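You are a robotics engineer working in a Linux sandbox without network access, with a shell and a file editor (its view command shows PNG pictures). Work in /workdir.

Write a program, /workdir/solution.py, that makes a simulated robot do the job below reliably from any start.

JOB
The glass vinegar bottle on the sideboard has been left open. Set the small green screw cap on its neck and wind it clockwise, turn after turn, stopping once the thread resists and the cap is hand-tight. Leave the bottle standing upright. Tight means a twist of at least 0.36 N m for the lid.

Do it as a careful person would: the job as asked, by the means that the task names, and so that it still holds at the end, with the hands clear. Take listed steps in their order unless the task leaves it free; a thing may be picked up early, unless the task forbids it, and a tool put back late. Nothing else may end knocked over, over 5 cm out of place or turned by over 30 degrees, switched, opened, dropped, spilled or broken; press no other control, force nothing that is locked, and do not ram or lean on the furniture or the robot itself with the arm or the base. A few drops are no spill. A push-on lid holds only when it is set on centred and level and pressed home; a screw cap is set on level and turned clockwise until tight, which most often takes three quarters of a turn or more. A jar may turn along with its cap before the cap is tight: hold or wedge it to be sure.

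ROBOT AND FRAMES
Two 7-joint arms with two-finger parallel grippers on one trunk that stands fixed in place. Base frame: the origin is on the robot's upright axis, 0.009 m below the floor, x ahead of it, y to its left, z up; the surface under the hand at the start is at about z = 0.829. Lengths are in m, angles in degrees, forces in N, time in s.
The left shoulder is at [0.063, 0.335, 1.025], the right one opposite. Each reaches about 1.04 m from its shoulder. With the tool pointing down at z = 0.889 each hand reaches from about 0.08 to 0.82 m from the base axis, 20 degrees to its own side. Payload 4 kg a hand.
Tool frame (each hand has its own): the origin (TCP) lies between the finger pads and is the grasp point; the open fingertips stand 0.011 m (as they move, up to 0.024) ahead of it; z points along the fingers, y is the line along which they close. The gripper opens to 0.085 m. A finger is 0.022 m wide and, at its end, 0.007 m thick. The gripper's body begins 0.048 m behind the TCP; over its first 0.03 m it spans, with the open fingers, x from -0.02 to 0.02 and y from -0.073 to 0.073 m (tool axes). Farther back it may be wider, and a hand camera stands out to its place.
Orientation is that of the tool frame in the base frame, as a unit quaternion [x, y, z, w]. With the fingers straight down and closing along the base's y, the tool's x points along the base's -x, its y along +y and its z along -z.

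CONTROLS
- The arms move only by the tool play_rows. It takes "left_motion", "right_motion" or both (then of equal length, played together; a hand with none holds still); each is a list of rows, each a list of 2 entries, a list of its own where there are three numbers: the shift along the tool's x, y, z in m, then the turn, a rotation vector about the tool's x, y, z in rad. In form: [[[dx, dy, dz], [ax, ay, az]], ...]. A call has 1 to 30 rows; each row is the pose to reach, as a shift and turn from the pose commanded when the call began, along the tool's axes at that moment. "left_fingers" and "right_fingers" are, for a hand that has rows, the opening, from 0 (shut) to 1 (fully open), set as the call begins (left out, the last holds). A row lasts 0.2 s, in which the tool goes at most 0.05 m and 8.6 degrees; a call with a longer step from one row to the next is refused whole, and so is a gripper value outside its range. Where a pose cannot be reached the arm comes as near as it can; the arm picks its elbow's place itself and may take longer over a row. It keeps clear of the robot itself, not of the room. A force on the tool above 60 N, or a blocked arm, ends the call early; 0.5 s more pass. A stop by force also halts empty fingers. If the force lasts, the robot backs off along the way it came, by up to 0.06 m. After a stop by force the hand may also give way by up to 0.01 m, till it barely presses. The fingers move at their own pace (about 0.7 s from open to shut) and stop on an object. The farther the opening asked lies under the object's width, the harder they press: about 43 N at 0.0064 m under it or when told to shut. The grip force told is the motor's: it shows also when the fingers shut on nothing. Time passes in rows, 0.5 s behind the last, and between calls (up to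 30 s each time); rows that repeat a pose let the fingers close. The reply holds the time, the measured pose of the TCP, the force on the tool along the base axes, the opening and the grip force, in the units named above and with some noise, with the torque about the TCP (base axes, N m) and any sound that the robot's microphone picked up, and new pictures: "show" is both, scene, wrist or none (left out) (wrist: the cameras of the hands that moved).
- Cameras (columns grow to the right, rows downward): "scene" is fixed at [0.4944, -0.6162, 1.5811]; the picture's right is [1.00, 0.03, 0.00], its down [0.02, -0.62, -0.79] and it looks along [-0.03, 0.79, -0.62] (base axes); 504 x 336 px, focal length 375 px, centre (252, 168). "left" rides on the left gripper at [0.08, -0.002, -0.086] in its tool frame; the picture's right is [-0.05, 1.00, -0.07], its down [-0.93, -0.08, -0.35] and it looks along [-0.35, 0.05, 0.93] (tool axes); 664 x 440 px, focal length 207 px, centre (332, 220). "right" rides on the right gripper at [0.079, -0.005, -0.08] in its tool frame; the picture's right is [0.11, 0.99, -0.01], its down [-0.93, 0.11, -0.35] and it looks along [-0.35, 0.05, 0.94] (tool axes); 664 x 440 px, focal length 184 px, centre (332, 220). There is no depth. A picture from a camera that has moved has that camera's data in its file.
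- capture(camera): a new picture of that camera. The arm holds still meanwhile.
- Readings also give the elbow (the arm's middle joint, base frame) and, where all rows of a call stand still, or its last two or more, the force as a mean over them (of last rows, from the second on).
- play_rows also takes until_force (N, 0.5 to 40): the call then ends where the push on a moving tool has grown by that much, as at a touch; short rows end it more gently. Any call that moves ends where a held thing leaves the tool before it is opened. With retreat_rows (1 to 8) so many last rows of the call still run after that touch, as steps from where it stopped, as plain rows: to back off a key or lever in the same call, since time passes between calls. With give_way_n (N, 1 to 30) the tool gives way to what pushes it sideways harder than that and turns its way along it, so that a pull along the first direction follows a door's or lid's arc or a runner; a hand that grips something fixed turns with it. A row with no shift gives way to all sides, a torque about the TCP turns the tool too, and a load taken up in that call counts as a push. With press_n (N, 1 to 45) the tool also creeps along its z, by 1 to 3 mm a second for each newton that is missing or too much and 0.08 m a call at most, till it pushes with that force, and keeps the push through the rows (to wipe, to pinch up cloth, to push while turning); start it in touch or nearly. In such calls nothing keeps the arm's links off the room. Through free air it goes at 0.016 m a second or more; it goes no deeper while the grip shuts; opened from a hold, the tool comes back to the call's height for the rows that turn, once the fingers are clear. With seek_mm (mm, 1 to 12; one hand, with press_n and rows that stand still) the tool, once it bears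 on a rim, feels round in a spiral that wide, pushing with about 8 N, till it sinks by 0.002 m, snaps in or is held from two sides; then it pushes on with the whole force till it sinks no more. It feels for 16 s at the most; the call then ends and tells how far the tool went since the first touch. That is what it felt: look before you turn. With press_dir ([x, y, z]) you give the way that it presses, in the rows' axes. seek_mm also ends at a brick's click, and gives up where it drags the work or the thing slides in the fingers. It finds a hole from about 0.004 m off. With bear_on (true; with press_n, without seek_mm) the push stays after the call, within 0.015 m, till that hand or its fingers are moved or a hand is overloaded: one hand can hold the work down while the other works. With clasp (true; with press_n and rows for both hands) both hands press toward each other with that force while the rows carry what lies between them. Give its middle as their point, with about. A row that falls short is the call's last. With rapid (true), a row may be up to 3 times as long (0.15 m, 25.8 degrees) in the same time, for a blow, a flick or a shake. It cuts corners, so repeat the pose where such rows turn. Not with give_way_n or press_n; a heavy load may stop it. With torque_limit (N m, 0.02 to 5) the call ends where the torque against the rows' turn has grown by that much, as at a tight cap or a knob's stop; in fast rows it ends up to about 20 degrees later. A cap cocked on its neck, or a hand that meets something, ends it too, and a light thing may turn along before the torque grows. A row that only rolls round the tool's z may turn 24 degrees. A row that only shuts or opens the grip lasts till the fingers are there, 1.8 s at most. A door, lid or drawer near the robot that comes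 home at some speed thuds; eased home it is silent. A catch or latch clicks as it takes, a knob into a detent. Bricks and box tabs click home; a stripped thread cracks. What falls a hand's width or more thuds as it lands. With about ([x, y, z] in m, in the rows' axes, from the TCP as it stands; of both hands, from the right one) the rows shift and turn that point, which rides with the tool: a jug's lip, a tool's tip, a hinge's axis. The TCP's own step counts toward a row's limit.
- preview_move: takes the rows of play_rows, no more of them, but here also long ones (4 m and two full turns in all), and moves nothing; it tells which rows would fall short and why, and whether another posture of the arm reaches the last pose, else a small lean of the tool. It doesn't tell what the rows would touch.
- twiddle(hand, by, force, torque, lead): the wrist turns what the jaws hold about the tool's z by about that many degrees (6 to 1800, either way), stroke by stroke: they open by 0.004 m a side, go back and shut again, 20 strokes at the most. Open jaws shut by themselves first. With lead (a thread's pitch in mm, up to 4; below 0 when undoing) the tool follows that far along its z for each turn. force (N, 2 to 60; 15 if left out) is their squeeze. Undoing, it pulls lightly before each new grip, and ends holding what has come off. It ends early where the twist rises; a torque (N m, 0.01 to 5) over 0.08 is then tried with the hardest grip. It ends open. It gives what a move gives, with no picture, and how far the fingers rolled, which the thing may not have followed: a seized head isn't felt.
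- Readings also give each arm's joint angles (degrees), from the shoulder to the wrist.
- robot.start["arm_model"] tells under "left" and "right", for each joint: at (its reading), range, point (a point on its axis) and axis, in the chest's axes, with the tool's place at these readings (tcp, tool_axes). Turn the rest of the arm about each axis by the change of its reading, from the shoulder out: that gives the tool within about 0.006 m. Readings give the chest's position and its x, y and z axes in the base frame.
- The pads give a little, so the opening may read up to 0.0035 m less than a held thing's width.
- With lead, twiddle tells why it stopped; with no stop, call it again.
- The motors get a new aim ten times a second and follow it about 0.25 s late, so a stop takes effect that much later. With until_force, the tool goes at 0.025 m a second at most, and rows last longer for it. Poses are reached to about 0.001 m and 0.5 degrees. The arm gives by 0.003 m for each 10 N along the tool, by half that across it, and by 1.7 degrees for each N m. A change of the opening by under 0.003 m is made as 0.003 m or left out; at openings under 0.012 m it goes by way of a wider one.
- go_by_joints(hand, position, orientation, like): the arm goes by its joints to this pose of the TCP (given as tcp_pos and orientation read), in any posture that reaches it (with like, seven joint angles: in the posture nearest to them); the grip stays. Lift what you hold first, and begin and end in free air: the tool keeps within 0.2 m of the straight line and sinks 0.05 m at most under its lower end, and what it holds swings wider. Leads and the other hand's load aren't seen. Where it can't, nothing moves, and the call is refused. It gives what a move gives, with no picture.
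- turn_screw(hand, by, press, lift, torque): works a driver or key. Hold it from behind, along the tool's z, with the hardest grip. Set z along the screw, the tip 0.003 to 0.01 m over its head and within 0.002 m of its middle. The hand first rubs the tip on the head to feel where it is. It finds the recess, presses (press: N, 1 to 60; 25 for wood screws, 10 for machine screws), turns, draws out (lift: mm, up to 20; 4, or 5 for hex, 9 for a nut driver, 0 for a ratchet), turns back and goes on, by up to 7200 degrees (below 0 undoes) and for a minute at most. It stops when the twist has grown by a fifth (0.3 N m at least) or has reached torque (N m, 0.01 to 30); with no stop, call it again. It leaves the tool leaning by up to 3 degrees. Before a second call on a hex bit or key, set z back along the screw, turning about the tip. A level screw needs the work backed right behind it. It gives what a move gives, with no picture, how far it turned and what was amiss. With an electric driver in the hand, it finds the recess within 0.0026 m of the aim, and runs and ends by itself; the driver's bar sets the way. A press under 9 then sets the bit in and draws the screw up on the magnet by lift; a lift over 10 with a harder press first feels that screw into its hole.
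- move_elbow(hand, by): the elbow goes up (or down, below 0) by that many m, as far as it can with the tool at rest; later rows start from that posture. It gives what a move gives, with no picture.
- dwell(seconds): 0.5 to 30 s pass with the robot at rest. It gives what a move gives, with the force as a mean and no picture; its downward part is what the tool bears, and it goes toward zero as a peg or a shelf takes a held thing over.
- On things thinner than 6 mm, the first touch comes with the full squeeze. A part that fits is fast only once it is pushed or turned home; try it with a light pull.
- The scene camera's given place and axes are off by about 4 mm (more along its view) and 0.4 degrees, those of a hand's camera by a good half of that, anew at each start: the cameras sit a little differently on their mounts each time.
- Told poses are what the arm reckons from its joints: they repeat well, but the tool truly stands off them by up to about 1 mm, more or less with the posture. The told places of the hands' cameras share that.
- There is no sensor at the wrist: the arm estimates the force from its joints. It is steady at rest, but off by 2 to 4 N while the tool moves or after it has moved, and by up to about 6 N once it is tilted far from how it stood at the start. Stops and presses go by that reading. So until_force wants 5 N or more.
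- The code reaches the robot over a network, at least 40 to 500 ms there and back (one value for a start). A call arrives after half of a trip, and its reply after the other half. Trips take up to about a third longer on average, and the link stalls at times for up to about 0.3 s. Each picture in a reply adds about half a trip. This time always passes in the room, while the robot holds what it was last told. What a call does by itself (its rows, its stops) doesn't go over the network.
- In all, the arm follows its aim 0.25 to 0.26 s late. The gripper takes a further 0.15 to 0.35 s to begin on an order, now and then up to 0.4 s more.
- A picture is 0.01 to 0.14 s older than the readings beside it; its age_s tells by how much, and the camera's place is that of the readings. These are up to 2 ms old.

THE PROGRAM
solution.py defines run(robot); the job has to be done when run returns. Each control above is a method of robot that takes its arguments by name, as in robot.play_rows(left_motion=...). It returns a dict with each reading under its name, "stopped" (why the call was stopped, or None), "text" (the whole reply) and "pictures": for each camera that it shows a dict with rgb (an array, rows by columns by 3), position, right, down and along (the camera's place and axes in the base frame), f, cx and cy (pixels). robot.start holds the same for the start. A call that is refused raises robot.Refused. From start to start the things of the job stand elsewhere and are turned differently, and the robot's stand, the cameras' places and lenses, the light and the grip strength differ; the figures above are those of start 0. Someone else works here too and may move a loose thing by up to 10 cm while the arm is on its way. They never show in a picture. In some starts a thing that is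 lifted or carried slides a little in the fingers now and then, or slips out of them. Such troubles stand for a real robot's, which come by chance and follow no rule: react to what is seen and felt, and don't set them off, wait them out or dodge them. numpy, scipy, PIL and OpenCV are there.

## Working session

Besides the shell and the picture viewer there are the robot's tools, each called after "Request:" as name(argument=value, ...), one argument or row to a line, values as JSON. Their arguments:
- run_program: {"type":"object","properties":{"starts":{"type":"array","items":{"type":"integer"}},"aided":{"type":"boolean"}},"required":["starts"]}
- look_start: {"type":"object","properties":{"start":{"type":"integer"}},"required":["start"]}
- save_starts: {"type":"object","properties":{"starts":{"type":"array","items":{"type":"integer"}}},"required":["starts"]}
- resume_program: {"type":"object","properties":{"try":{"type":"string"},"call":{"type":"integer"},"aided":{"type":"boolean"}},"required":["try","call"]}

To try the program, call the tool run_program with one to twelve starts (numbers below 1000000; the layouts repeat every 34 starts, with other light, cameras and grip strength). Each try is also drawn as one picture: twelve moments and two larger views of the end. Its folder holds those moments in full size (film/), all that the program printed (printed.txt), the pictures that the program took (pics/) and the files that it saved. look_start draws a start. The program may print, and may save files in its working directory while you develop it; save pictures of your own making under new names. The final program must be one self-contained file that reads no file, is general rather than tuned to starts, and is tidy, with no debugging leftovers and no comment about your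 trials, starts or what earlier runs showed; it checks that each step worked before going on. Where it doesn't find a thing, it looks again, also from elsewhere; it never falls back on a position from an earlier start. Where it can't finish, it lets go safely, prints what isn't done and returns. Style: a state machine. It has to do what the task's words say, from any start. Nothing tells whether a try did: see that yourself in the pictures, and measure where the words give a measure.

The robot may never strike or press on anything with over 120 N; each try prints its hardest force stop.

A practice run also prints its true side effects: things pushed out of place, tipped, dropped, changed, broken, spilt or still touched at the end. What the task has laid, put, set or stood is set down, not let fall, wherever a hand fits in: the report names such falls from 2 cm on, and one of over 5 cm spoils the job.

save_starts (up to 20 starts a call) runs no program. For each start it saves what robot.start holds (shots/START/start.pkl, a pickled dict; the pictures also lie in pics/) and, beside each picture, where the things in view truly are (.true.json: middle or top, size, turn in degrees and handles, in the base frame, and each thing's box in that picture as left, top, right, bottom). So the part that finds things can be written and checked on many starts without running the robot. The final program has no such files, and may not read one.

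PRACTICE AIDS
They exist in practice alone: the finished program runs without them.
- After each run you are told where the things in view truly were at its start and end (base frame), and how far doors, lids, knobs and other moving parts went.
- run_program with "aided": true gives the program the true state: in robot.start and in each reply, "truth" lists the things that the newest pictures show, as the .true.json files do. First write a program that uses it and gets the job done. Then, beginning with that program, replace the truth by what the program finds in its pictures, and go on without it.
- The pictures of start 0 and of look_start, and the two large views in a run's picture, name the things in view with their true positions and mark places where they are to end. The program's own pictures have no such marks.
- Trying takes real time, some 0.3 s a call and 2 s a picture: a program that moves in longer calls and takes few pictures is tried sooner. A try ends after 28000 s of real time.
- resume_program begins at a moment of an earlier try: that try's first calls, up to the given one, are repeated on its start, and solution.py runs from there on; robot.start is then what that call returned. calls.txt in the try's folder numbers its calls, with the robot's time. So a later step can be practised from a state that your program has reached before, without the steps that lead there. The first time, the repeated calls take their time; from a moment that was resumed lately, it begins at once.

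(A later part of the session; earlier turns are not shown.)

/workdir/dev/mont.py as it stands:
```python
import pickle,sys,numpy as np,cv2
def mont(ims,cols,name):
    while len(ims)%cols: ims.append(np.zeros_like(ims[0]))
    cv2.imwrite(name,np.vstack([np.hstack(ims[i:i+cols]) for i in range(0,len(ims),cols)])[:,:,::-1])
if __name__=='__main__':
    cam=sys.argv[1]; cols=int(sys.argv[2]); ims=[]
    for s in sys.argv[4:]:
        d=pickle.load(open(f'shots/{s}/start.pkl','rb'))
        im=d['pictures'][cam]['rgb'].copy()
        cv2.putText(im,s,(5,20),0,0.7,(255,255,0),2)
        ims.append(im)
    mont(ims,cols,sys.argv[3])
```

```bash
cd /workdir && cat src/p5_scene.py src/p6_job.py; cat dev/hooks.py
```

```text
# ---------------------------------------------------------------- what is where

Bystander = namedtuple("Bystander", "score least tiers")
BYSTANDERS = (Bystander(water_bottle_score, 0.25, ((0.033, 0.165), (0.02, 0.22))),
              Bystander(spray_bottle_score, 0.25, ((0.09, 0.23),)),
              Bystander(bowl_score, 0.3, ((BOWL_RADIUS, BOWL_HEIGHT),)))
CAP_SEEN, BOTTLE_SEEN, TOP_SEEN, BOX_SEEN = 0.3, 0.2, 0.35, 0.2


class Scene:
    """Where the sideboard and the things on it are, as read from a set of views."""

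    def __init__(self, chains, views):
        self.chains = chains
        cap, score = find_cap(views, np.arange(*TOP_HEIGHTS, 0.004))
        if score < CAP_SEEN:
            raise Setback("the cap is not in sight")
        cap = fit_cap([view for view in views if cap_score([view], cap[None])[0] > 0.25], cap, ANY_WAY)[0]
        self.cap = cap - CAP_HEIGHT / 2 * UP
        self.top, score = find_slab(views, self.cap, TOP_SIZE, reach=1.3, turn_step=1, dark=1.0)
        if score < TOP_SEEN:
            raise Setback("the sideboard's top is not in sight")
        box, score = find_slab(views, self.top.centre + BOX_HEIGHT * UP, BOX_SIZE, reach=0.8, turn_step=2, dark=0.0)
        self.box = box if score > BOX_SEEN else None
        self.bottle, score = locate(bottle_score, views, self.top.spots(0.025, 0.005))
        if score < BOTTLE_SEEN:
            raise Setback("the vinegar bottle is not in sight")
        self.bystanders = {}
        for kind in BYSTANDERS:
            foot, score = locate(kind.score, views, self.top.spots(0.025, 0.01))
            if score > kind.least:
                self.bystanders[kind] = foot

    def room(self):
        posts = [(foot, *tier) for kind, foot in self.bystanders.items() for tier in kind.tiers]
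        return Room(self.chains, self.top, self.box, posts)

    def set_height(self, height):
        """Take over a closer measure of the top's height."""
        self.top = self.top._replace(centre=np.r_[self.top.centre[:2], height])
        self.cap, self.bottle = np.r_[self.cap[:2], height], np.r_[self.bottle[:2], height]

    def spots_near(self, place, step):
        spots = self.top.spots(0.02, step)
        return spots[length((spots - place)[:, :2]) < 0.15]

    def follow_bottle(self, views):
        """Find the bottle anew, and tell how far it is from where it was taken to be."""
        foot, score = locate(bottle_score, views, self.spots_near(self.bottle, 0.003))
        if score < BOTTLE_SEEN:
            raise Setback("the bottle is not where it was")
        moved, self.bottle = length(foot - self.bottle), foot
        return moved

    def follow_cap(self, views):
        """Find the lying cap anew, and tell how far it is from where it was taken to be."""
        cap, score = find_cap(views, [self.top.centre[2]])
        if score < CAP_SEEN or self.top.outside(cap) > 0.02:
            raise Setback("the cap is not in sight on the sideboard")
        foot = fit_cap([view for view in views if cap_score([view], cap[None])[0] > 0.25], cap, SIDEWAYS)[0] - CAP_HEIGHT / 2 * UP
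        moved, self.cap = length(foot - self.cap), foot
        return moved


# ---------------------------------------------------------------- the job

MOST_SETBACKS = 12
MOVED = 0.012
STAND_OFF = 0.08
LEAST_SINK = 0.007
THREAD_LEAD = 0.0032
AIMED_TWIST = 0.62
ARM_GIVE = 1.7
SEEK_PITCH = 0.0008


class State(Enum):
    SURVEY = auto()
    PLAN = auto()
    MOVE_BOTTLE = auto()
    PICK_CAP = auto()
    HOLD_BOTTLE = auto()
    SEAT_CAP = auto()
    WIND = auto()
    LET_GO = auto()
    RETURN_BOTTLE = auto()
    CHECK = auto()
    RECOVER = auto()
    DONE = auto()


class Job:
    """The state machine: each state is a method that does its step, checks it and names the next state."""

    def __init__(self, robot):
        self.body = Body(robot)
        self.first_views = [self.body.view(picture) for picture in robot.start["pictures"].values()]
        self.scene = self.work = self.shift = self.cap_grip = self.holder = None
        self.first_shift = None

    def run(self):
        state, setbacks = State.SURVEY, 0
        while state is not State.DONE:
            try:
                state = getattr(self, state.name.lower())()
            except Setback as setback:
                print(f"{state.name}: {setback}")
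                setbacks += 1
                if setbacks > 2 or state in (State.WIND, State.SURVEY, State.RECOVER):
                    return
                state = State.RECOVER

    def holds_cap(self, hand):
        return abs(self.body.reading(hand, "width") - 2 * CAP_RADIUS) < 0.005

    def recover(self):
        body, scene = self.body, self.scene
        winder = self.work.pick.hand
        if self.cap_grip and not self.holds_cap(winder):
            self.cap_grip = None
            scene.cap = np.r_[body.pose(winder)[0][:2], scene.cap[2]]
        if not self.cap_grip:
            body.set_fingers(winder, CAP_OPENING)
        body.glide(winder, shifted(body.pose(winder), 0.04 * UP))
        if self.holder:
            self.leave_bottle()
        views = [self.look_over(place) for place in (scene.cap, scene.bottle)] + [body.look("scene")]
        scene.follow_bottle(views)
        if not self.cap_grip:
            scene.follow_cap(views)
        return State.PLAN

    # ---- shared steps

    def travel(self, hand, goal):
        posts = bottle_posts(self.scene.bottle)
        self.body.travel(hand, goal, self.scene.room(), posts)

    def park(self, hand):
        self.travel(hand, rest_pose(hand))

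    def look_over(self, place):
        hand, pose = plan_viewpoint(self.scene.room(), place)
        self.park(OTHER[hand])
        self.travel(hand, pose)
        return self.body.look(hand)

    def take_bottle(self, grip, witnesses=()):
        """Grip the bottle; tell False, without touching it, if it has been moved."""
        body, scene = self.body, self.scene
        stand_off = backed(bottle_pose(scene.bottle, *grip[1:]), STAND_OFF)
        self.travel(grip.hand, shifted(stand_off, (0.17 - grip.height) * UP))
        views = [body.look(camera) for camera in (grip.hand, *witnesses)]
        if scene.follow_bottle(views) > MOVED:
            return False
        body.glide(grip.hand, backed(bottle_pose(scene.bottle, *grip[1:]), STAND_OFF))
        views += [body.look(grip.hand)]
        if scene.follow_bottle(views) > MOVED:
            return False
        self.holder = grip.hand
        body.glide(grip.hand, bottle_pose(scene.bottle, *grip[1:]), step=0.01, tolerance=0.0015)
        if abs(body.set_fingers(grip.hand, 0.0) - 2 * BOTTLE_RADIUS) > 0.008:
            raise Setback("the fingers did not close on the bottle")
        return True

    def leave_bottle(self):
        self.body.set_fingers(self.holder, FULL_OPENING)
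        self.body.glide(self.holder, backed(self.body.aims[self.holder], STAND_OFF), step=0.012)
        self.holder = None

    def carry_bottle(self, shift):
        body, scene, hand = self.body, self.scene, shift.take.hand
        self.park(OTHER[hand])
        body.set_fingers(hand, FULL_OPENING)
        if not self.take_bottle(shift.take):
            return False
        goal = bottle_pose(np.r_[shift.target[:2], scene.bottle[2]], *shift.leave[1:])
        body.glide(hand, shifted(body.aims[hand], 0.01 * UP), step=0.004, tolerance=0.008)
        body.glide(hand, shifted(goal, 0.01 * UP), step=0.01, tolerance=0.008)
        body.feel(hand, straight(body.aims[hand], goal, 0.002))
        scene.bottle = goal[0] - shift.leave.height * UP
        self.leave_bottle()
        return True

    def neck_pose(self, rise, back=0.0):
        heading = self.work.stroke[0]
        foot = self.scene.bottle + (BOTTLE_HEIGHT + rise) * UP - back * level(heading)
        return cap_pose(foot, heading, self.work.pick.pitch)

    def twist_readings(self, count):
        holder, winder = self.work.hold.hand, self.work.pick.hand
        readings = []
        for _ in range(count):
            self.body.call("dwell", seconds=0.5)
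            readings.append((-tool_heading(self.body.pose(holder)[1]) / ARM_GIVE,
                             -self.body.reading(holder, "ft_torque")[2], self.body.reading(winder, "ft_torque")[2]))
        return np.mean(readings, 0)

    # ---- states

    def survey(self):
        body, views = self.body, self.first_views
        for hand in HANDS:
            rest = rest_pose(hand)
            for pose in ((rest[0] * (1, 0.42, 1), attitude(-tool_heading(rest[1]), 45.0)), rest):
                body.swing(hand, body.chains[hand].joints_for(*pose))
                views.append(body.look(hand))
        self.scene = Scene(body.chains, views)
        views += [self.look_over(place) for place in (self.scene.cap, self.scene.bottle)]
        self.scene = Scene(body.chains, views)
        return State.PLAN

    def plan(self):
        scene, room = self.scene, self.scene.room()
        if self.cap_grip:
            self.work = plan_work(room, scene.bottle, held=self.cap_grip)
            return State.HOLD_BOTTLE
        self.work = plan_work(room, scene.bottle, scene.cap)
        if self.work.room < FAIR_ROOM:
            self.shift = plan_better_place(room, scene.bottle, scene.cap)
            if self.shift and self.shift.room > max(self.work.room + 0.004, 0):
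                return State.MOVE_BOTTLE
        return State.PICK_CAP

    def move_bottle(self):
        if self.carry_bottle(self.shift):
            self.first_shift = self.first_shift or self.shift
        return State.PLAN

    def pick_cap(self):
        body, scene = self.body, self.scene
        hand, heading, pitch, _ = self.work.pick
        self.park(OTHER[hand])
        body.set_fingers(hand, CAP_OPENING)
        self.travel(hand, shifted(backed(cap_pose(scene.cap, heading, pitch), 0.05), 0.04 * UP))
        views = [body.look(hand)]
        if scene.follow_cap(views) > MOVED:
            return State.PLAN
        body.glide(hand, shifted(cap_pose(scene.cap, heading, pitch), 0.028 * UP))
        views.append(body.look(hand))
        if scene.follow_cap(views[1:]) > MOVED:
            return State.PLAN
        scene.cap = fit_cap(views, scene.cap + CAP_HEIGHT / 2 * UP, ANY_WAY)[0] - CAP_HEIGHT / 2 * UP
        scene.set_height(body.touch_down(hand, cap_pose(scene.cap, heading, pitch)) - pad_depth(CAP_OPENING, pitch))
        body.glide(hand, cap_pose(scene.cap, heading, pitch), tolerance=0.0015)
        body.set_fingers(hand, 0.0)
        if not self.holds_cap(hand):
            raise Setback("the fingers did not close on the cap")
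        tcp, axes = body.pose(hand)
        cap, _, misfit = fit_cap([body.look(hand)], scene.cap + CAP_HEIGHT / 2 * UP, SIDEWAYS)
        self.cap_grip, self.cap_in_hand = self.work.pick, (cap - tcp) @ axes
        body.glide(hand, shifted(body.aims[hand], 0.04 * UP))
        return State.HOLD_BOTTLE

    def hold_bottle(self):
        winder = self.work.pick.hand
        self.body.set_fingers(self.work.hold.hand, FULL_OPENING)
        self.travel(winder, self.neck_pose(0.07, 0.05))
        if not self.take_bottle(self.work.hold, [winder]):
            return State.PLAN
        return State.SEAT_CAP

    def seat_cap(self):
        body, scene, hand = self.body, self.scene, self.work.pick.hand
        body.glide(hand, self.neck_pose(0.008, 0.045))
        view = body.look(hand)
        tcp, axes = body.pose(hand)
        cap, _, misfit = fit_cap([view], tcp + axes @ self.cap_in_hand, SIDEWAYS)
        self.cap_in_hand = (cap - tcp) @ axes
        scene.bottle, score = locate(collar_score, [view], scene.bottle[None])
        on_rim = (tcp + scene.bottle + (BOTTLE_HEIGHT + CAP_HEIGHT / 2) * UP - cap, body.aims[hand][1])
        body.glide(hand, shifted(on_rim, 0.008 * UP), step=0.01, tolerance=0.001)
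        rim = on_rim[0][2]
        touched = body.feel(hand, straight(body.aims[hand], shifted(on_rim, -0.008 * UP), 0.002))
        if touched > rim - 0.005:
            sweep = np.sqrt(np.arange(1, 161) * 4 * np.pi * 0.001 / SEEK_PITCH)
            spiral = SEEK_PITCH * sweep[:, None] / (2 * np.pi) * level(np.degrees(sweep))
            for stretch in np.split(spiral + (touched - rim - 0.0035) * UP, 20):
                if body.feel(hand, [shifted(on_rim, offset) for offset in stretch]) < touched - 0.0018:
                    break
            else:
                raise Setback("the cap does not slip over the neck")
        home = (np.r_[body.pose(hand)[0][:2], rim - 0.018], on_rim[1])
        sunk = rim - body.feel(hand, straight(body.aims[hand], home, 0.003) + [home])
        if sunk < LEAST_SINK:
            raise Setback(f"the cap sank only {1000 * sunk:.0f} mm onto the neck")
        tcp, axes = body.pose(hand)
        scene.cap = tcp + axes @ self.cap_in_hand - CAP_HEIGHT / 2 * UP
        body.feel(hand, [(tcp, on_rim[1])])
        body.set_fingers(hand, CAP_OPENING)
        self.cap_grip = None
        cap, _, misfit = fit_cap([body.look(hand)], scene.cap + CAP_HEIGHT / 2 * UP, SIDEWAYS)
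        scene.cap = cap - CAP_HEIGHT / 2 * UP - self.cap_in_hand[1] * axes[:, 1]
        return State.WIND

    def wind(self):
        body, hand, pitch = self.body, self.work.pick.hand, self.work.pick.pitch
        first, last = self.work.stroke
        foot, turned, twist = self.scene.cap, 0.0, 0.0
        while turned < 900:
            body.glide(hand, cap_pose(foot, first, pitch), tolerance=0.0015)
            slack = self.twist_readings(3)
            body.set_fingers(hand, 0.0)
            if not self.holds_cap(hand):
                raise Setback("the fingers did not close on the cap")
            heading = first
            while heading > last + 1:
                step = min(np.clip((AIMED_TWIST + 0.05 - twist) / 0.03, 3, 15), heading - last)
                heading, turned, foot = heading - step, turned + step, foot - THREAD_LEAD * step / 360 * UP
                body.feel(hand, straight(body.aims[hand], cap_pose(foot - 0.002 * UP, heading, pitch)))
                readings = self.twist_readings(2) - slack
                twist = readings[0]
                if twist > AIMED_TWIST:
                    print(f"tight after {turned:.0f}", readings.round(2))
                    return State.LET_GO
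            body.set_fingers(hand, CAP_OPENING)
        raise Setback("the thread does not take hold")

    def let_go(self):
        body, winder = self.body, self.work.pick.hand
        body.set_fingers(winder, CAP_OPENING)
        body.glide(winder, backed(body.pose(winder), 0.06))
        self.cap_grip = None
        self.park(winder)
        self.leave_bottle()
        return State.RETURN_BOTTLE if self.first_shift else State.CHECK

    def return_bottle(self):
        first = self.first_shift
        shift = plan_shift(self.scene.room(), self.scene.bottle, first.source, turn=first.take.heading - first.leave.heading)
        self.carry_bottle(shift)
        return State.CHECK

    def check(self):
        self.look_over(self.scene.bottle)
        for hand in HANDS:
            self.park(hand)
        return State.DONE


def run(robot):
    Job(robot).run()


# ---- dev hooks (not part of the final program)
import pickle as _pk, time as _tm, traceback as _tb, builtins as _bi
_LOG=open('log.txt','w'); _N=[0]; _CN=[0]; _T={}; _JOB=[None]
def _log(*a): _bi.print(*a,file=_LOG); _LOG.flush()
def print(*a): _bi.print(*a); _log('PRINT',*a)
def _r(x,n=1): return np.round(np.asarray(x,float),n).tolist()
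def _name(t):
    n=t['name']
    if n=='lid': return 'cap' if abs(min(t['size'])-0.018)<0.0025 else 'bluecap'
    return {'condiment bottle':'bottle','cereal bowl':'bowl','water bottle':'water_bottle','small spray bottle':'spray_bottle','shoe box':'box'}.get(n,n)
def _take(r):
    for t in r.get('truth') or []:
        if 'size' in t:
            n=_name(t)
            if n in _T and n not in('cap',) and 'socks' not in n and length(np.subtract(t['centre'],_T[n]['centre']))>0.004: _log('   TRUTH moved',n,_T[n]['centre'],'->',t['centre'],'tilt',t.get('tilt'))
            _T[n]=t
def _err(n,p,dz=0):
    if n not in _T or p is None: return '?'
    t=np.r_[_T[n]['centre'][:2],_T[n]['foot_top_z'][0] if not dz else _T[n]['centre'][2]]
    return _r(1000*(p-t))
_call=Body.call
def _c(s,control,**k):
    t=_tm.process_time()
    try: r=_call(s,control,**k)
    finally: _CN[0]+=1
    _take(r)
    if control=='capture':
        c=k['camera']; f=f'snap{_N[0]:02d}_{c}_{_JOB[0].statename}.pkl'; _N[0]+=1
        _pk.dump({'pic':r['pictures'][c],'truth':dict(_T),'state':{a:b for a,b in s.readings.items() if a not in('pictures','truth')}},open(f,'wb'))
        _log('  #%d'%_CN[0],f,*([_T['cap']['centre'],'tilt',_T['cap'].get('tilt'),'yaw',_T['cap'].get('yaw')] if 'cap' in _T else []))
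    elif control!='dwell':
        h=k.get('hand') or ('left' if 'left_motion' in k else 'right'); p,R=s.pose(h); e=s.chains[h].raised_elbow(p,R)
        _log('  #%d t%.0f'%(_CN[0],s.readings['time_s']),h[0].upper(),len(k.get(h+'_motion',[])),{a:(round(b,2) if isinstance(b,float) else b) for a,b in k.items() if 'motion' not in a and a not in('press_dir','hand','position','orientation','like')} or '',_r(p,4),'hd %.1f p %.1f'%(tool_heading(R),-np.degrees(np.arcsin(R[2,2]))),'w %.1f'%(1000*s.reading(h,'width')),'F',_r(s.reading(h,'wrist_force')),'elb %.0f sp %.0f'%(1000*length(e[0]-s.reading(h,'elbow')),1000*e[1]),s.reading(h,'joint angles').round().astype(int).tolist(),*(['like',np.round(k['like']).astype(int).tolist()] if 'like' in k and np.abs(k['like']-s.reading(h,'joint angles')).max()>5 else []))
    if control!='capture':
        x=[l for l in r['text'].split('\n') if l.strip() and not l.startswith(('left_','right_','chest','time_s','left joints','right joints','truth'))]
        if x or r.get('stopped'): _log('   TEXT',r.get('stopped'),x)
    return r
Body.call=_c
def _wrapstate(n):
    f=getattr(Job,n)
    def g(s):
        s.statename=n; _JOB[0]=s; t=_tm.process_time(); _log('STATE',n,'#%d'%_CN[0])
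        _pk.dump({k:(v if k!='scene' else None) for k,v in s.__dict__.items() if k in()},open('/dev/null','wb'))
        try: return f(s)
        finally: _log('  cpu %.1f'%(_tm.process_time()-t))
    setattr(Job,n,g)
for _s in State:
    if hasattr(Job,_s.name.lower()): _wrapstate(_s.name.lower())
def _wrap(name,say,owner=None):
    f=getattr(owner,name) if owner else globals()[name]
    def g(*a,**k):
        r=f(*a,**k)
        try: _log('  >',name,say(r,*a,**k))
        except Exception as e: _log('  > hook error',name,e)
        return r
    setattr(owner,name,g) if owner else globals().__setitem__(name,g)
def _g(x): return '%s%d/%d/%d'%(x.hand[0].upper(),x.heading,x.pitch,x.height*1000)
def _w(x): return 'room %.0f pick %s hold %s stroke %d..%d'%(x.room*1000,_g(x.pick),_g(x.hold),*x.stroke)
def _sh(x): return x and 'room %.0f %s %s -> %s %s'%(x.room*1000,_g(x.take),_r(x.source,3),_g(x.leave),_r(x.target,3))
_wrap('locate',lambda r,sc,v,sp,*a,**k:'%s n%d %s score %.2f err %s'%(sc.__name__,len(v),_r(r[0],4),r[1],_err({'collar':'bottle','capped_bottle':'bottle'}.get(sc.__name__[:-6],sc.__name__[:-6]),r[0])))
_wrap('find_cap',lambda r,v,*a,**k:'n%d %s score %.2f err %s'%(len(v),r[0] is not None and _r(r[0],4),r[1],_err('cap',r[0],1)))
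_wrap('fit_cap',lambda r,v,*a,**k:'n%d %s misfit %.2f err %s'%(len(v),_r(r[0],4),1000*r[-1],_err('cap',r[0],1)))
_wrap('find_slab',lambda r,*a,**k:'%s %.0f score %.2f'%(_r(r[0].centre,3),r[0].heading,r[1]))
_wrap('plan_better_place',lambda r,*a,**k:_sh(r))
_wrap('plan',lambda r,s:str(r)+' '+_w(s.work),Job)
_wrap('twist_readings',lambda r,s,n:_r(r,2),Job)
_run=run
def run(robot):
    _take(robot.start); _pk.dump({k:v for k,v in robot.start.items()},open('start.pkl','wb'))
    try: _run(robot)
    except Exception: _log(_tb.format_exc()); raise
    _log('END',{n:(t['centre'],t.get('tilt'),t.get('yaw')) for n,t in _T.items() if n in('cap','bottle')})
```

```bash
cd /workdir && ls dev runs | head -80; cat dev/lib.py dev/exp7.py; cat dev/t_cal.py; cat dev/crop.py; cat dev/t_plan.py
```

```text
dev:
base.py
crop.py
data.py
exp1.py
exp2.py
exp3.py
exp4.py
exp5.py
exp6.py
exp7.py
hooks.py
kin.py
lay.py
layouts.json
lib.py
m1.png
m2.png
mont.py
slide.py
snaps.py
t_bot.py
t_cal.py
t_fit.py
t_plan.py
t_vis.py
t_way.py
util.py
worlds.pkl

runs:
004_start0
005_start0
006_start0
007_start0
008_start12
009_start0
009_start1
009_start10
009_start11
009_start2
009_start3
009_start4
009_start5
009_start6
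009_start7
009_start8
009_start9
010_start12
010_start13
010_start14
010_start15
010_start16
010_start17
010_start18
010_start19
010_start20
010_start21
010_start22
011_start23
011_start24
011_start25
011_start26
011_start27
011_start28
011_start29
011_start30
011_start31
011_start32
011_start33
012_start0
013_start0
014_start0
015_start0
015_start1
015_start4
016_start4
017_start2
017_start3
017_start4
import glob
exec(''.join(open(f).read() for f in sorted(glob.glob('/workdir/src/p*.py'))))
import pickle,json,time
from data import LAY,rundir
from mont import mont
def arms(st): return [arm_balls(np.array(st[h+'_tcp_pos']),Rotation.from_quat(st[h+'_orientation']).as_matrix(),np.array(st[h+'_elbow']),st[h+'_width']) for h in HANDS]
def getviews(s):
    out={}
    for f in sorted(glob.glob(rundir(s)+'/snap*.pkl')):
        d=pickle.load(open(f,'rb')); v=out[f.split('_')[-1][:-4]]=View(d['pic'],arms(d['state'])); v.rgb=d['pic']['rgb']
    st=pickle.load(open(rundir(s)+'/start.pkl','rb'))
    for c,p in st['pictures'].items(): v=out['0'+c[0]]=View(p,arms(st)); v.rgb=p['rgb']
    return out
def trueroom(s):
    W=pickle.load(open('/workdir/dev/worlds.pkl','rb'))[s]; T=LAY[s]; z=T['bottle']['foot_top_z'][0]
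    st=pickle.load(open(rundir(s)+'/start.pkl','rb'))
    ch={h:Chain(st['arm_model'][h],np.array(st['chest position'])) for h in HANDS}
    P={n:np.r_[T[n]['centre'][:2] if n in T else W[n][:2],z] for n in ('cap','bottle','water','spray','bowl')}
    top=Slab(*W['top']); top=top._replace(centre=P['cap']+0.09*level(top.heading)-0.01*level(top.heading+90))
    box=Slab(*W['box']); box=box._replace(centre=np.r_[box.centre[:2],z+.125])
    posts=[(P['spray'],.06,.23),(P['bowl'],.076,.068)]
    if 'water' in T or top.local(P['water'])[0]>.3: posts+=[(P['water'],.033,.165),(P['water'],.02,.22)]
    return Room(ch,top,box,posts),P,st
def g(x): return '%s%d/%d/%d'%(x.hand[0].upper(),x.heading,x.pitch,x.height*1000)
def w(x): return 'room %3.0f pick %s hold %s stroke %d..%d'%(x.room*1000,g(x.pick),g(x.hold),*x.stroke)

def cap_pose(foot, heading, pitch):
    slope = np.radians(90 - np.abs(90 - pitch))
    corner = finger_tip(2 * CAP_RADIUS) * np.cos(slope) - PAD_WIDTH / 2 * np.sin(slope)
    height, back = pad_depth(2 * CAP_RADIUS, pitch) + 0.0018, np.sign(90 - pitch) * np.maximum(corner - 0.002, -0.003)
    return foot + height[..., None] * UP - back[..., None] * level(heading), attitude(heading, pitch)
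class J: statename='tip'
def _run(robot):
    _JOB[0]=J; b=Body(robot); h='right'; foot=np.array([0.539,-0.19,0.8295]); hd=-70.; F=np.float64
    b.swing('left',b.chains['left'].joints_for(*rest_pose('left')))
    b.set_fingers(h,CAP_OPENING)
    b.swing(h,b.chains[h].joints_for(*shifted(cap_pose(foot,hd,F(80)),0.08*UP)))
    for i in range(4):
        b.glide(h,shifted(cap_pose(foot,hd,F(55)),0.035*UP)); b.look(h)
        b.glide(h,shifted(backed(cap_pose(foot,hd,F(37)),0.05),0.04*UP)); b.look(h)
        foot=np.r_[_T['cap']['centre'][:2],foot[2]]
        side=i%2; c0=foot+(CAP_RADIUS if side else .009)*UP; c1=foot+(.009 if side else CAP_RADIUS)*UP
        tcp,ax=cap_pose(foot,hd,F(35 if side else 125)); off=(foot+.009*UP-tcp)@ax
        def at(c,p): R=attitude(hd,F(p)); t=c-R@off; t[2]=max(t[2],foot[2]+pad_depth(2*CAP_RADIUS,p)+.001); return t,R
        b.glide(h,shifted(at(c0,125),0.03*UP)); b.glide(h,at(c0,125),step=.006,tolerance=.0015); b.set_fingers(h,0.)
        b.glide(h,shifted(at(c0,125),0.015*UP)); b.glide(h,shifted(at(c1,35),0.015*UP)); b.feel(h,straight(b.aims[h],at(c1,35),.004)); b.set_fingers(h,CAP_OPENING)
    b.look(h)
from lib import *
import sys
def pose(s,h): return np.array(s[h+'_tcp_pos']),Rotation.from_quat(s[h+'_orientation']).as_matrix()
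def load(r,pat): return [pickle.load(open(f,'rb')) for f in sorted(glob.glob(r+'/snap'+pat),key=lambda f:int(f.split('snap')[1].split('_')[0]))]
def cal(r,h):
    st=pickle.load(open(r+'/start.pkl','rb')); D=[(st['pictures'][h],st)]+[(d['pic'],d['state']) for d in load(r,f'*_{h}_*')[:2]]
    return camera_error([View(p,[]) for p,s in D],[pose(s,h) for p,s in D]),D
if __name__=='__main__':
  ims=[]
  for r in sum([sorted(glob.glob(a)) for a in sys.argv[1:]],[]):
    for h in HANDS:
        t=time.time(); (e,m),D=cal(r,h); P=load(r,f'*_{h}_pick_cap.pkl')[:2]; o=''
        if P:
            c=np.array(P[0]['truth']['cap']['centre']); vs=[View(d['pic'],[]) for d in P]
            for v,d in zip(vs,P): v.origin-=pose(d['state'],h)[1]@e
            o=((fit_cap(vs,c,ANY_WAY)[0]-c)*1000).round(1),((fit_cap(vs[1:],c,ANY_WAY)[0]-c)*1000).round(1)[2],'tool',((fit_cap(vs,c,ANY_WAY)[0]-c)@pose(P[0]['state'],h)[1]*1000).round(1)
            p,s=D[1]; v=View(p,[]); tcp,ax=pose(s,h); im=cv2.resize(p['rgb'],None,fx=3,fy=3,interpolation=cv2.INTER_CUBIC); U=(v.pixels(tcp+(pad_edges()[0]+e)@ax.T)+.5)*3-.5
            for u in U: cv2.circle(im,tuple(int(round(x)) for x in u),1,(255,255,0),-1)
            x,y=U.mean(0).astype(int); ims.append(im[y-110:y+130,x-360:x+360])
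        print(r[8:],h[0],(e*1000).round(1),'%.2f'%m,*o)
  if ims: mont(ims[:4],2,'m1.png')
import sys,glob
from lib import *
# crop.py what half_m cols files...
what,half,cols=sys.argv[1],float(sys.argv[2]),int(sys.argv[3]); ims=[]
size=min(300,1500//cols//(2 if 'G' in what else 1))
for f in sum([sorted(glob.glob(a)) for a in sys.argv[4:]],[]):
    d=pickle.load(open(f,'rb')); v=View(d['pic'],[]); T=d['truth']
    c=np.array(T['cap']['centre']) if what[:3]=='cap' else np.r_[T['bottle']['centre'][:2],T['bottle']['foot_top_z'][0]+(.22 if what=='neck' else .117)]
    u=v.pixels(c); k=size/2/(v.focal*half/v.depth(c))
    M=np.array([[k,0,size/2-k*u[0]],[0,k,size/2-k*u[1]]]); im=cv2.warpAffine(d['pic']['rgb'],M,(size,size),flags=cv2.INTER_CUBIC)
    if 'G' in what: im=np.hstack([im,np.repeat(cv2.warpAffine(np.clip(128+v.green*300,0,255).astype(np.uint8),M,(size,size),flags=cv2.INTER_CUBIC)[...,None],3,-1)])
    cv2.putText(im,f.split('/')[-2][4:]+' '+f.split('/')[-1][4:12],(3,14),0,0.45,(255,255,0),1); ims.append(im)
mont(ims,cols,'/workdir/dev/m1.png')
from lib import *
for s in range(34):
    t=time.time(); R,P,st=trueroom(s); x=plan_work(R,P['bottle'],P['cap']); o=f'{s} '+w(x)
    if x.room<FAIR_ROOM:
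        sh=plan_better_place(R,P['bottle'],P['cap'])
        o=o[:12]+' || shift %3.0f %s->%s %s d%.2f '%(sh.room*1000,g(sh.take),g(sh.leave),sh.target[:2].round(2),length(sh.target-sh.source))+w(plan_work(R,sh.target,P['cap']))
    print(o,'%.0fs'%(time.time()-t))
```

```bash
cd /workdir && ls runs | tail -30; d=$(ls -d runs/017_start0 runs/016_start0 2>/dev/null | tail -1); echo $d; cut -c1-200 $d/log.txt | head -120
```

```text
010_start19
010_start20
010_start21
010_start22
011_start23
011_start24
011_start25
011_start26
011_start27
011_start28
011_start29
011_start30
011_start31
011_start32
011_start33
012_start0
013_start0
014_start0
015_start0
015_start1
015_start4
016_start4
017_start2
017_start3
017_start4
017_start5
017_start6
017_start7
018_start2
019_start0
cut: /log.txt: No such file or directory
```

```bash
cd /workdir && cut -c1-170 runs/017_start5/log.txt | sed -e 's/ elb .*//' | head -190
```

```text
STATE survey #0
  #1 t10 L 0  [0.4505, 0.1428, 1.2505] hd -7.8 p 44.8 w 85.1 F [-0.2, 1.7, -1.0]
   TEXT None ['head pan, tilt: [19.3, 33.7]']
  #2 snap00_left_survey.pkl
  #3 t13 L 0  [0.4496, 0.3406, 1.25] hd 7.9 p 45.0 w 85.1 F [0.3, -0.3, 0.1]
   TEXT None ['head pan, tilt: [19.3, 33.7]']
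  #4 snap01_left_survey.pkl
  #5 t23 R 0  [0.4502, -0.1427, 1.2504] hd 8.1 p 45.0 w 85.1 F [-2.1, -1.8, -0.4]
   TEXT None ['head pan, tilt: [19.3, 33.7]']
  #6 snap02_right_survey.pkl
  #7 t25 R 0  [0.4497, -0.3399, 1.2499] hd -8.2 p 45.2 w 85.1 F [0.3, 0.8, -0.2]
   TEXT None ['head pan, tilt: [19.3, 33.7]']
  #8 snap03_right_survey.pkl
  > find_cap n7 [0.7083, 0.0014, 0.825] score 0.81 err ?
  > fit_cap n6 [0.7131, 0.0028, 0.8219] misfit 1.87 err ?
  > find_slab [0.779, 0.065, 0.813] 50 score 0.66
  > find_slab [0.478, -0.271, 0.938] 52 score 0.45
  > locate bottle_score n7 [0.8214, 0.1456, 0.8129] score 0.41 err [0.4, -1.4, -1.1]
  > locate water_bottle_score n7 [1.0567, 0.3218, 0.8129] score 0.60 err ?
  > locate spray_bottle_score n7 [1.0869, 0.4995, 0.8129] score 0.51 err ?
  > locate bowl_score n7 [0.9089, 0.3347, 0.8129] score 0.71 err ?
  #9 t32 L 0  [0.6043, 0.0527, 1.1325] hd -25.0 p 45.2 w 85.1 F [0.4, 1.2, -0.4]
   TEXT None ['head pan, tilt: [19.3, 33.7]']
  #10 snap04_left_survey.pkl [0.712, 0.006, 0.823] tilt 0 yaw 50.0
  #11 t34 L 0  [0.705, 0.1771, 1.1326] hd -15.1 p 44.8 w 85.1 F [1.2, -1.0, -0.8]
   TEXT None ['head pan, tilt: [19.3, 33.7]']
  #12 snap05_left_survey.pkl [0.712, 0.006, 0.823] tilt 0 yaw 50.0
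  > find_cap n9 [0.7128, 0.0057, 0.821] score 0.83 err [0.8, -0.3, -2.0]
  > fit_cap n8 [0.7119, 0.0032, 0.8234] misfit 1.75 err [-0.1, -2.8, 0.4]
  > find_slab [0.777, 0.066, 0.814] 50 score 0.72
  > find_slab [0.477, -0.27, 0.939] 52 score 0.46
  > locate bottle_score n9 [0.82, 0.1446, 0.8144] score 0.49 err [-1.0, -2.4, 0.4]
  > locate water_bottle_score n9 [1.0557, 0.3219, 0.8144] score 0.69 err ?
  > locate spray_bottle_score n9 [1.0716, 0.4837, 0.8144] score 0.58 err ?
  > locate bowl_score n9 [0.9076, 0.3338, 0.8144] score 0.77 err [-3.4, -2.2, 0.4]
  cpu 10.1
STATE plan #12
  cpu 0.0
  > plan State.PICK_CAP room 31 pick L-25/55/0 hold R30/20/75 stroke 10..-35
STATE pick_cap #12
  #13 t41 L 1 {'left_fingers': 0.59} [0.7055, 0.1766, 1.1331] hd -15.1 p 44.8 w 50.6 F [0.9, -1.1, -1.2]
   TEXT None ['head pan, tilt: [19.3, 33.7]']
  #14 t42 L 0  [0.6847, 0.016, 0.9211] hd -24.8 p 54.9 w 50.6 F [-1.3, -1.1, 0.0]
   TEXT None ['head pan, tilt: [19.3, 33.7]']
  #15 snap06_left_pick_cap.pkl [0.712, 0.006, 0.823] tilt 0 yaw 50.0
  > find_cap n1 [0.7046, 0.0034, 0.8234] score 0.59 err [-7.4, -2.6, 0.4]
  > fit_cap n1 [0.7104, 0.0035, 0.8234] misfit 0.12 err [-1.6, -2.5, 0.4]
  #16 t44 L 4  [0.7077, 0.0037, 0.8695] hd -25.3 p 55.1 w 50.6 F [0.8, -0.2, -0.7]
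   TEXT None ['head pan, tilt: [19.3, 33.7]']
  #17 snap07_left_pick_cap.pkl [0.712, 0.006, 0.823] tilt 0 yaw 50.0
  > find_cap n1 [0.7037, 0.0034, 0.8234] score 0.59 err [-8.3, -2.6, 0.4]
  > fit_cap n1 [0.7103, 0.0032, 0.8234] misfit 0.12 err [-1.7, -2.8, 0.4]
  > fit_cap n2 [0.7103, 0.0033, 0.8224] misfit 0.14 err [-1.7, -2.7, -0.6]
  #18 t46 L 8  [0.7081, 0.0036, 0.8376] hd -25.3 p 55.1 w 50.6 F [0.0, 0.1, 0.5]
   TEXT None ['head pan, tilt: [19.3, 33.7]']
  #19 t47 L 2  [0.7082, 0.0035, 0.8375] hd -25.3 p 55.1 w 50.6 F [-1.3, 0.9, 3.6]
   TEXT None ['head pan, tilt: [19.3, 33.7]']
  #20 t48 L 3  [0.7082, 0.0037, 0.8395] hd -25.3 p 55.1 w 50.6 F [-0.4, 0.1, -0.4]
   TEXT None ['head pan, tilt: [19.3, 33.7]']
  #21 t50 L 2  [0.7081, 0.0035, 0.8418] hd -25.3 p 55.1 w 50.6 F [-0.4, 0.1, 0.6]
   TEXT None ['head pan, tilt: [19.3, 33.7]']
  #22 t51 L 1 {'left_fingers': 0.0} [0.7079, 0.0035, 0.8415] hd -25.3 p 55.1 w 31.4 F [-0.4, 0.2, 0.6]
   TEXT None ['head pan, tilt: [19.3, 33.7]']
  #23 snap08_left_pick_cap.pkl [0.711, 0.003, 0.824] tilt 0 yaw 49.0
  > fit_cap n1 [0.7096, -0.0001, 0.8237] misfit 0.32 err [-1.4, -3.1, -0.3]
  #24 t53 L 4  [0.708, 0.0044, 0.8822] hd -25.3 p 55.1 w 31.4 F [0.1, 0.0, -0.8]
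   TEXT None ['head pan, tilt: [19.3, 33.7]']
  cpu 0.2
STATE hold_bottle #24
  #25 t54 R 1 {'right_fingers': 1.0} [0.4499, -0.3395, 1.2497] hd -8.1 p 45.2 w 85.1 F [0.5, -0.4, 0.5]
   TEXT None ['head pan, tilt: [19.3, 33.7]']
  #26 t56 L 0  [0.7086, 0.0046, 1.0041] hd -25.3 p 55.1 w 31.4 F [0.7, 0.8, -1.7]
   TEXT None ['head pan, tilt: [19.3, 33.7]']
  #27 t58 L 0  [0.769, 0.1358, 1.144] hd 9.8 p 54.9 w 31.4 F [-1.0, 0.2, -1.6]
   TEXT None ['head pan, tilt: [19.3, 33.7]']
  #28 t63 R 0  [0.7029, 0.0768, 1.0684] hd 29.8 p 20.2 w 85.1 F [-1.2, -1.7, 0.5]
   TEXT None ['head pan, tilt: [19.3, 33.7]']
  #29 t64 R 0  [0.7549, 0.1071, 1.0116] hd 29.8 p 20.2 w 85.1 F [-1.2, -1.5, 0.4]
   TEXT None ['head pan, tilt: [19.3, 33.7]']
  #30 snap09_right_hold_bottle.pkl [0.772, 0.136, 1.126] tilt 0 yaw 84.0
  #31 snap10_left_hold_bottle.pkl [0.772, 0.136, 1.126] tilt 0 yaw 84.0
  > locate bottle_score n2 [0.8207, 0.1427, 0.8147] score 0.42 err [-0.3, -4.3, 0.7]
  #32 t66 R 6  [0.7564, 0.1042, 0.9168] hd 30.2 p 19.8 w 85.1 F [-1.1, -0.5, 0.3]
   TEXT None ['head pan, tilt: [19.3, 33.7]']
  #33 snap11_right_hold_bottle.pkl [0.772, 0.136, 1.126] tilt 0 yaw 84.0
  > locate bottle_score n3 [0.8208, 0.1425, 0.8147] score 0.46 err [-0.2, -4.5, 0.7]
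  #34 t69 R 10  [0.8216, 0.1422, 0.8901] hd 30.2 p 19.8 w 85.1 F [-1.0, -0.6, 0.6]
   TEXT None ['head pan, tilt: [19.3, 33.7]']
  #35 t71 R 1 {'right_fingers': 0.0} [0.8204, 0.1436, 0.8907] hd 30.6 p 19.6 w 64.6 F [-1.1, 2.7, 0.0]
   TEXT None ['head pan, tilt: [19.3, 33.7]']
  cpu 0.9
STATE seat_cap #35
  #36 t73 L 5  [0.7748, 0.134, 1.0823] hd 10.3 p 55.0 w 31.4 F [-0.5, -0.8, 0.6]
   TEXT None ['head pan, tilt: [19.3, 33.7]']
  #37 snap12_left_seat_cap.pkl [0.778, 0.135, 1.064] tilt 0 yaw 85.0
  > fit_cap n1 [0.778, 0.1318, 1.0645] misfit 0.39 err [0.0, -3.2, 0.5]
  > locate collar_score n1 [0.8219, 0.1427, 0.8147] score 0.38 err [-0.1, -3.3, 0.7]
  #38 t75 L 6  [0.8182, 0.1447, 1.082] hd 10.3 p 55.0 w 31.4 F [-1.4, -1.0, -0.3]
   TEXT None ['head pan, tilt: [19.3, 33.7]']
  #39 t77 L 9  [0.8186, 0.1453, 1.0666] hd 10.3 p 55.0 w 31.4 F [-0.4, 1.3, -0.5]
   TEXT None ['head pan, tilt: [19.3, 33.7]']
  #40 t79 L 5  [0.8186, 0.1448, 1.063] hd 10.2 p 54.7 w 31.4 F [0.7, 1.1, 7.1]
   TEXT None ['head pan, tilt: [19.3, 33.7]']
  #41 t80 L 1  [0.8184, 0.1444, 1.0631] hd 10.2 p 54.8 w 31.4 F [1.4, 2.1, 0.3]
   TEXT None ['head pan, tilt: [19.3, 33.7]']
  #42 t81 L 1 {'left_fingers': 0.59} [0.8182, 0.1443, 1.0633] hd 10.2 p 55.0 w 49.9 F [-0.2, 1.4, 0.5]
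   TEXT None ['head pan, tilt: [19.3, 33.7]']
  #43 snap13_left_seat_cap.pkl [0.822, 0.145, 1.045] tilt 0 yaw 85.0
  > fit_cap n1 [0.8225, 0.1423, 1.0452] misfit 0.31 err [0.5, -2.7, 0.2]
  cpu 0.1
STATE wind #43
  #44 t82 L 2  [0.8201, 0.1446, 1.0627] hd 10.2 p 55.0 w 49.9 F [-0.1, 1.2, -0.1]
   TEXT None ['head pan, tilt: [19.3, 33.7]']
   TEXT None ['head pan, tilt: [19.3, 33.7]']
   TEXT None ['head pan, tilt: [19.3, 33.7]']
   TEXT None ['head pan, tilt: [19.3, 33.7]']
  > twist_readings [-17.99, 0.22, -0.17]
  #48 t87 L 1 {'left_fingers': 0.0} [0.82, 0.1448, 1.0629] hd 10.2 p 55.0 w 31.4 F [-0.2, 1.4, 0.1]
   TEXT None ['head pan, tilt: [19.3, 33.7]']
  #49 t88 L 3  [0.8198, 0.1451, 1.0627] hd -4.8 p 54.9 w 31.4 F [0.1, -0.3, 1.7]
   TEXT None ['head pan, tilt: [19.3, 33.7]']
   TEXT None ['head pan, tilt: [19.3, 33.7]']
   TEXT None ['head pan, tilt: [19.3, 33.7]']
  > twist_readings [-17.9, 0.16, 0.07]
  #52 t92 L 3  [0.8197, 0.1459, 1.0626] hd -19.9 p 54.8 w 31.4 F [-1.2, 0.9, 1.2]
   TEXT None ['head pan, tilt: [19.3, 33.7]']
   TEXT None ['head pan, tilt: [19.3, 33.7]']
   TEXT None ['head pan, tilt: [19.3, 33.7]']
  > twist_readings [-17.9, 0.29, -0.09]
  #55 t95 L 3  [0.8199, 0.1462, 1.0625] hd -34.9 p 54.8 w 31.4 F [0.1, 1.0, 1.5]
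   TEXT None ['head pan, tilt: [19.3, 33.7]']
   TEXT None ['head pan, tilt: [19.3, 33.7]']
   TEXT None ['head pan, tilt: [19.3, 33.7]']
  > twist_readings [-17.89, 0.21, 0.01]
  #58 t98 L 1 {'left_fingers': 0.59} [0.82, 0.146, 1.0602] hd -34.9 p 54.8 w 49.9 F [0.2, 0.1, -2.4]
   TEXT None ['head pan, tilt: [19.3, 33.7]']
  #59 t100 L 8  [0.8198, 0.144, 1.0622] hd 10.0 p 55.1 w 49.9 F [1.8, 0.2, -2.3]
   TEXT None ['head pan, tilt: [19.3, 33.7]']
   TEXT None ['head pan, tilt: [19.3, 33.7]']
   TEXT None ['head pan, tilt: [19.3, 33.7]']
   TEXT None ['head pan, tilt: [19.3, 33.7]']
  > twist_readings [-17.9, 0.16, 0.03]
  #63 t106 L 1 {'left_fingers': 0.0} [0.8197, 0.1444, 1.0623] hd 10.0 p 55.1 w 31.4 F [1.8, 0.4, -2.1]
   TEXT None ['head pan, tilt: [19.3, 33.7]']
  #64 t107 L 3  [0.8196, 0.1446, 1.0622] hd -4.9 p 54.9 w 31.4 F [-0.2, 0.6, 0.3]
   TEXT None ['head pan, tilt: [19.3, 33.7]']
   TEXT None ['head pan, tilt: [19.3, 33.7]']
   TEXT None ['head pan, tilt: [19.3, 33.7]']
  > twist_readings [-17.9, 0.14, 0.01]
  #67 t110 L 3  [0.8198, 0.145, 1.062] hd -19.7 p 54.7 w 31.4 F [-0.6, 1.5, 1.6]
   TEXT None ['head pan, tilt: [19.3, 33.7]']
   TEXT None ['head pan, tilt: [19.3, 33.7]']
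   TEXT None ['head pan, tilt: [19.3, 33.7]']
  > twist_readings [-17.85, 0.04, -0.1]
  #70 t114 L 3  [0.8203, 0.1463, 1.0617] hd -35.0 p 54.9 w 31.4 F [1.6, -0.2, 2.0]
   TEXT None ['head pan, tilt: [19.3, 33.7]']
   TEXT None ['head pan, tilt: [19.3, 33.7]']
   TEXT None ['head pan, tilt: [19.3, 33.7]']
  > twist_readings [-17.89, 0.18, -0.02]
  #73 t117 L 1 {'left_fingers': 0.59} [0.8201, 0.1459, 1.0595] hd -35.0 p 54.9 w 49.9 F [0.0, 0.2, 0.0]
   TEXT None ['head pan, tilt: [19.3, 33.7]']
  #74 t119 L 8  [0.8202, 0.1446, 1.0623] hd 10.2 p 54.9 w 49.9 F [-0.4, -0.8, -1.1]
   TEXT None ['head pan, tilt: [19.3, 33.7]']
   TEXT None ['head pan, tilt: [19.3, 33.7]']
   TEXT None ['head pan, tilt: [19.3, 33.7]']
   TEXT None ['head pan, tilt: [19.3, 33.7]']
  > twist_readings [-17.86, 0.2, 0.0]
  #78 t124 L 1 {'left_fingers': 0.0} [0.8199, 0.1443, 1.0624] hd 10.2 p 55.0 w 31.7 F [-0.5, -0.8, -0.6]
   TEXT None ['head pan, tilt: [19.3, 33.7]']
  #79 t126 L 3  [0.8197, 0.145, 1.0623] hd -4.7 p 54.8 w 31.7 F [0.9, -0.1, 2.5]
   TEXT None ['head pan, tilt: [19.3, 33.7]']
   TEXT None ['head pan, tilt: [19.3, 33.7]']
   TEXT None ['head pan, tilt: [19.3, 33.7]']
  > twist_readings [-17.85, 0.26, -0.04]
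  #82 t129 L 3  [0.8196, 0.1455, 1.0624] hd -19.6 p 54.8 w 31.7 F [1.7, 0.0, 2.8]
   TEXT None ['head pan, tilt: [19.3, 33.7]']
   TEXT None ['head pan, tilt: [19.3, 33.7]']
   TEXT None ['head pan, tilt: [19.3, 33.7]']
  > twist_readings [-17.85, 0.16, -0.06]
  #85 t132 L 3  [0.8194, 0.1456, 1.0622] hd -34.8 p 54.8 w 31.7 F [1.2, -0.6, 1.8]
   TEXT None ['head pan, tilt: [19.3, 33.7]']
   TEXT None ['head pan, tilt: [19.3, 33.7]']
   TEXT None ['head pan, tilt: [19.3, 33.7]']
  > twist_readings [-17.83, 0.08, 0.03]
  #88 t136 L 1 {'left_fingers': 0.59} [0.8198, 0.1464, 1.0595] hd -35.0 p 55.0 w 50.6 F [0.1, 0.6, -2.0]
   TEXT None ['head pan, tilt: [19.3, 33.7]']
  #89 t138 L 8  [0.8202, 0.144, 1.0623] hd 10.2 p 55.1 w 50.6 F [-0.5, 0.1, -1.3]
   TEXT None ['head pan, tilt: [19.3, 33.7]']
   TEXT None ['head pan, tilt: [19.3, 33.7]']
   TEXT None ['head pan, tilt: [19.3, 33.7]']
```

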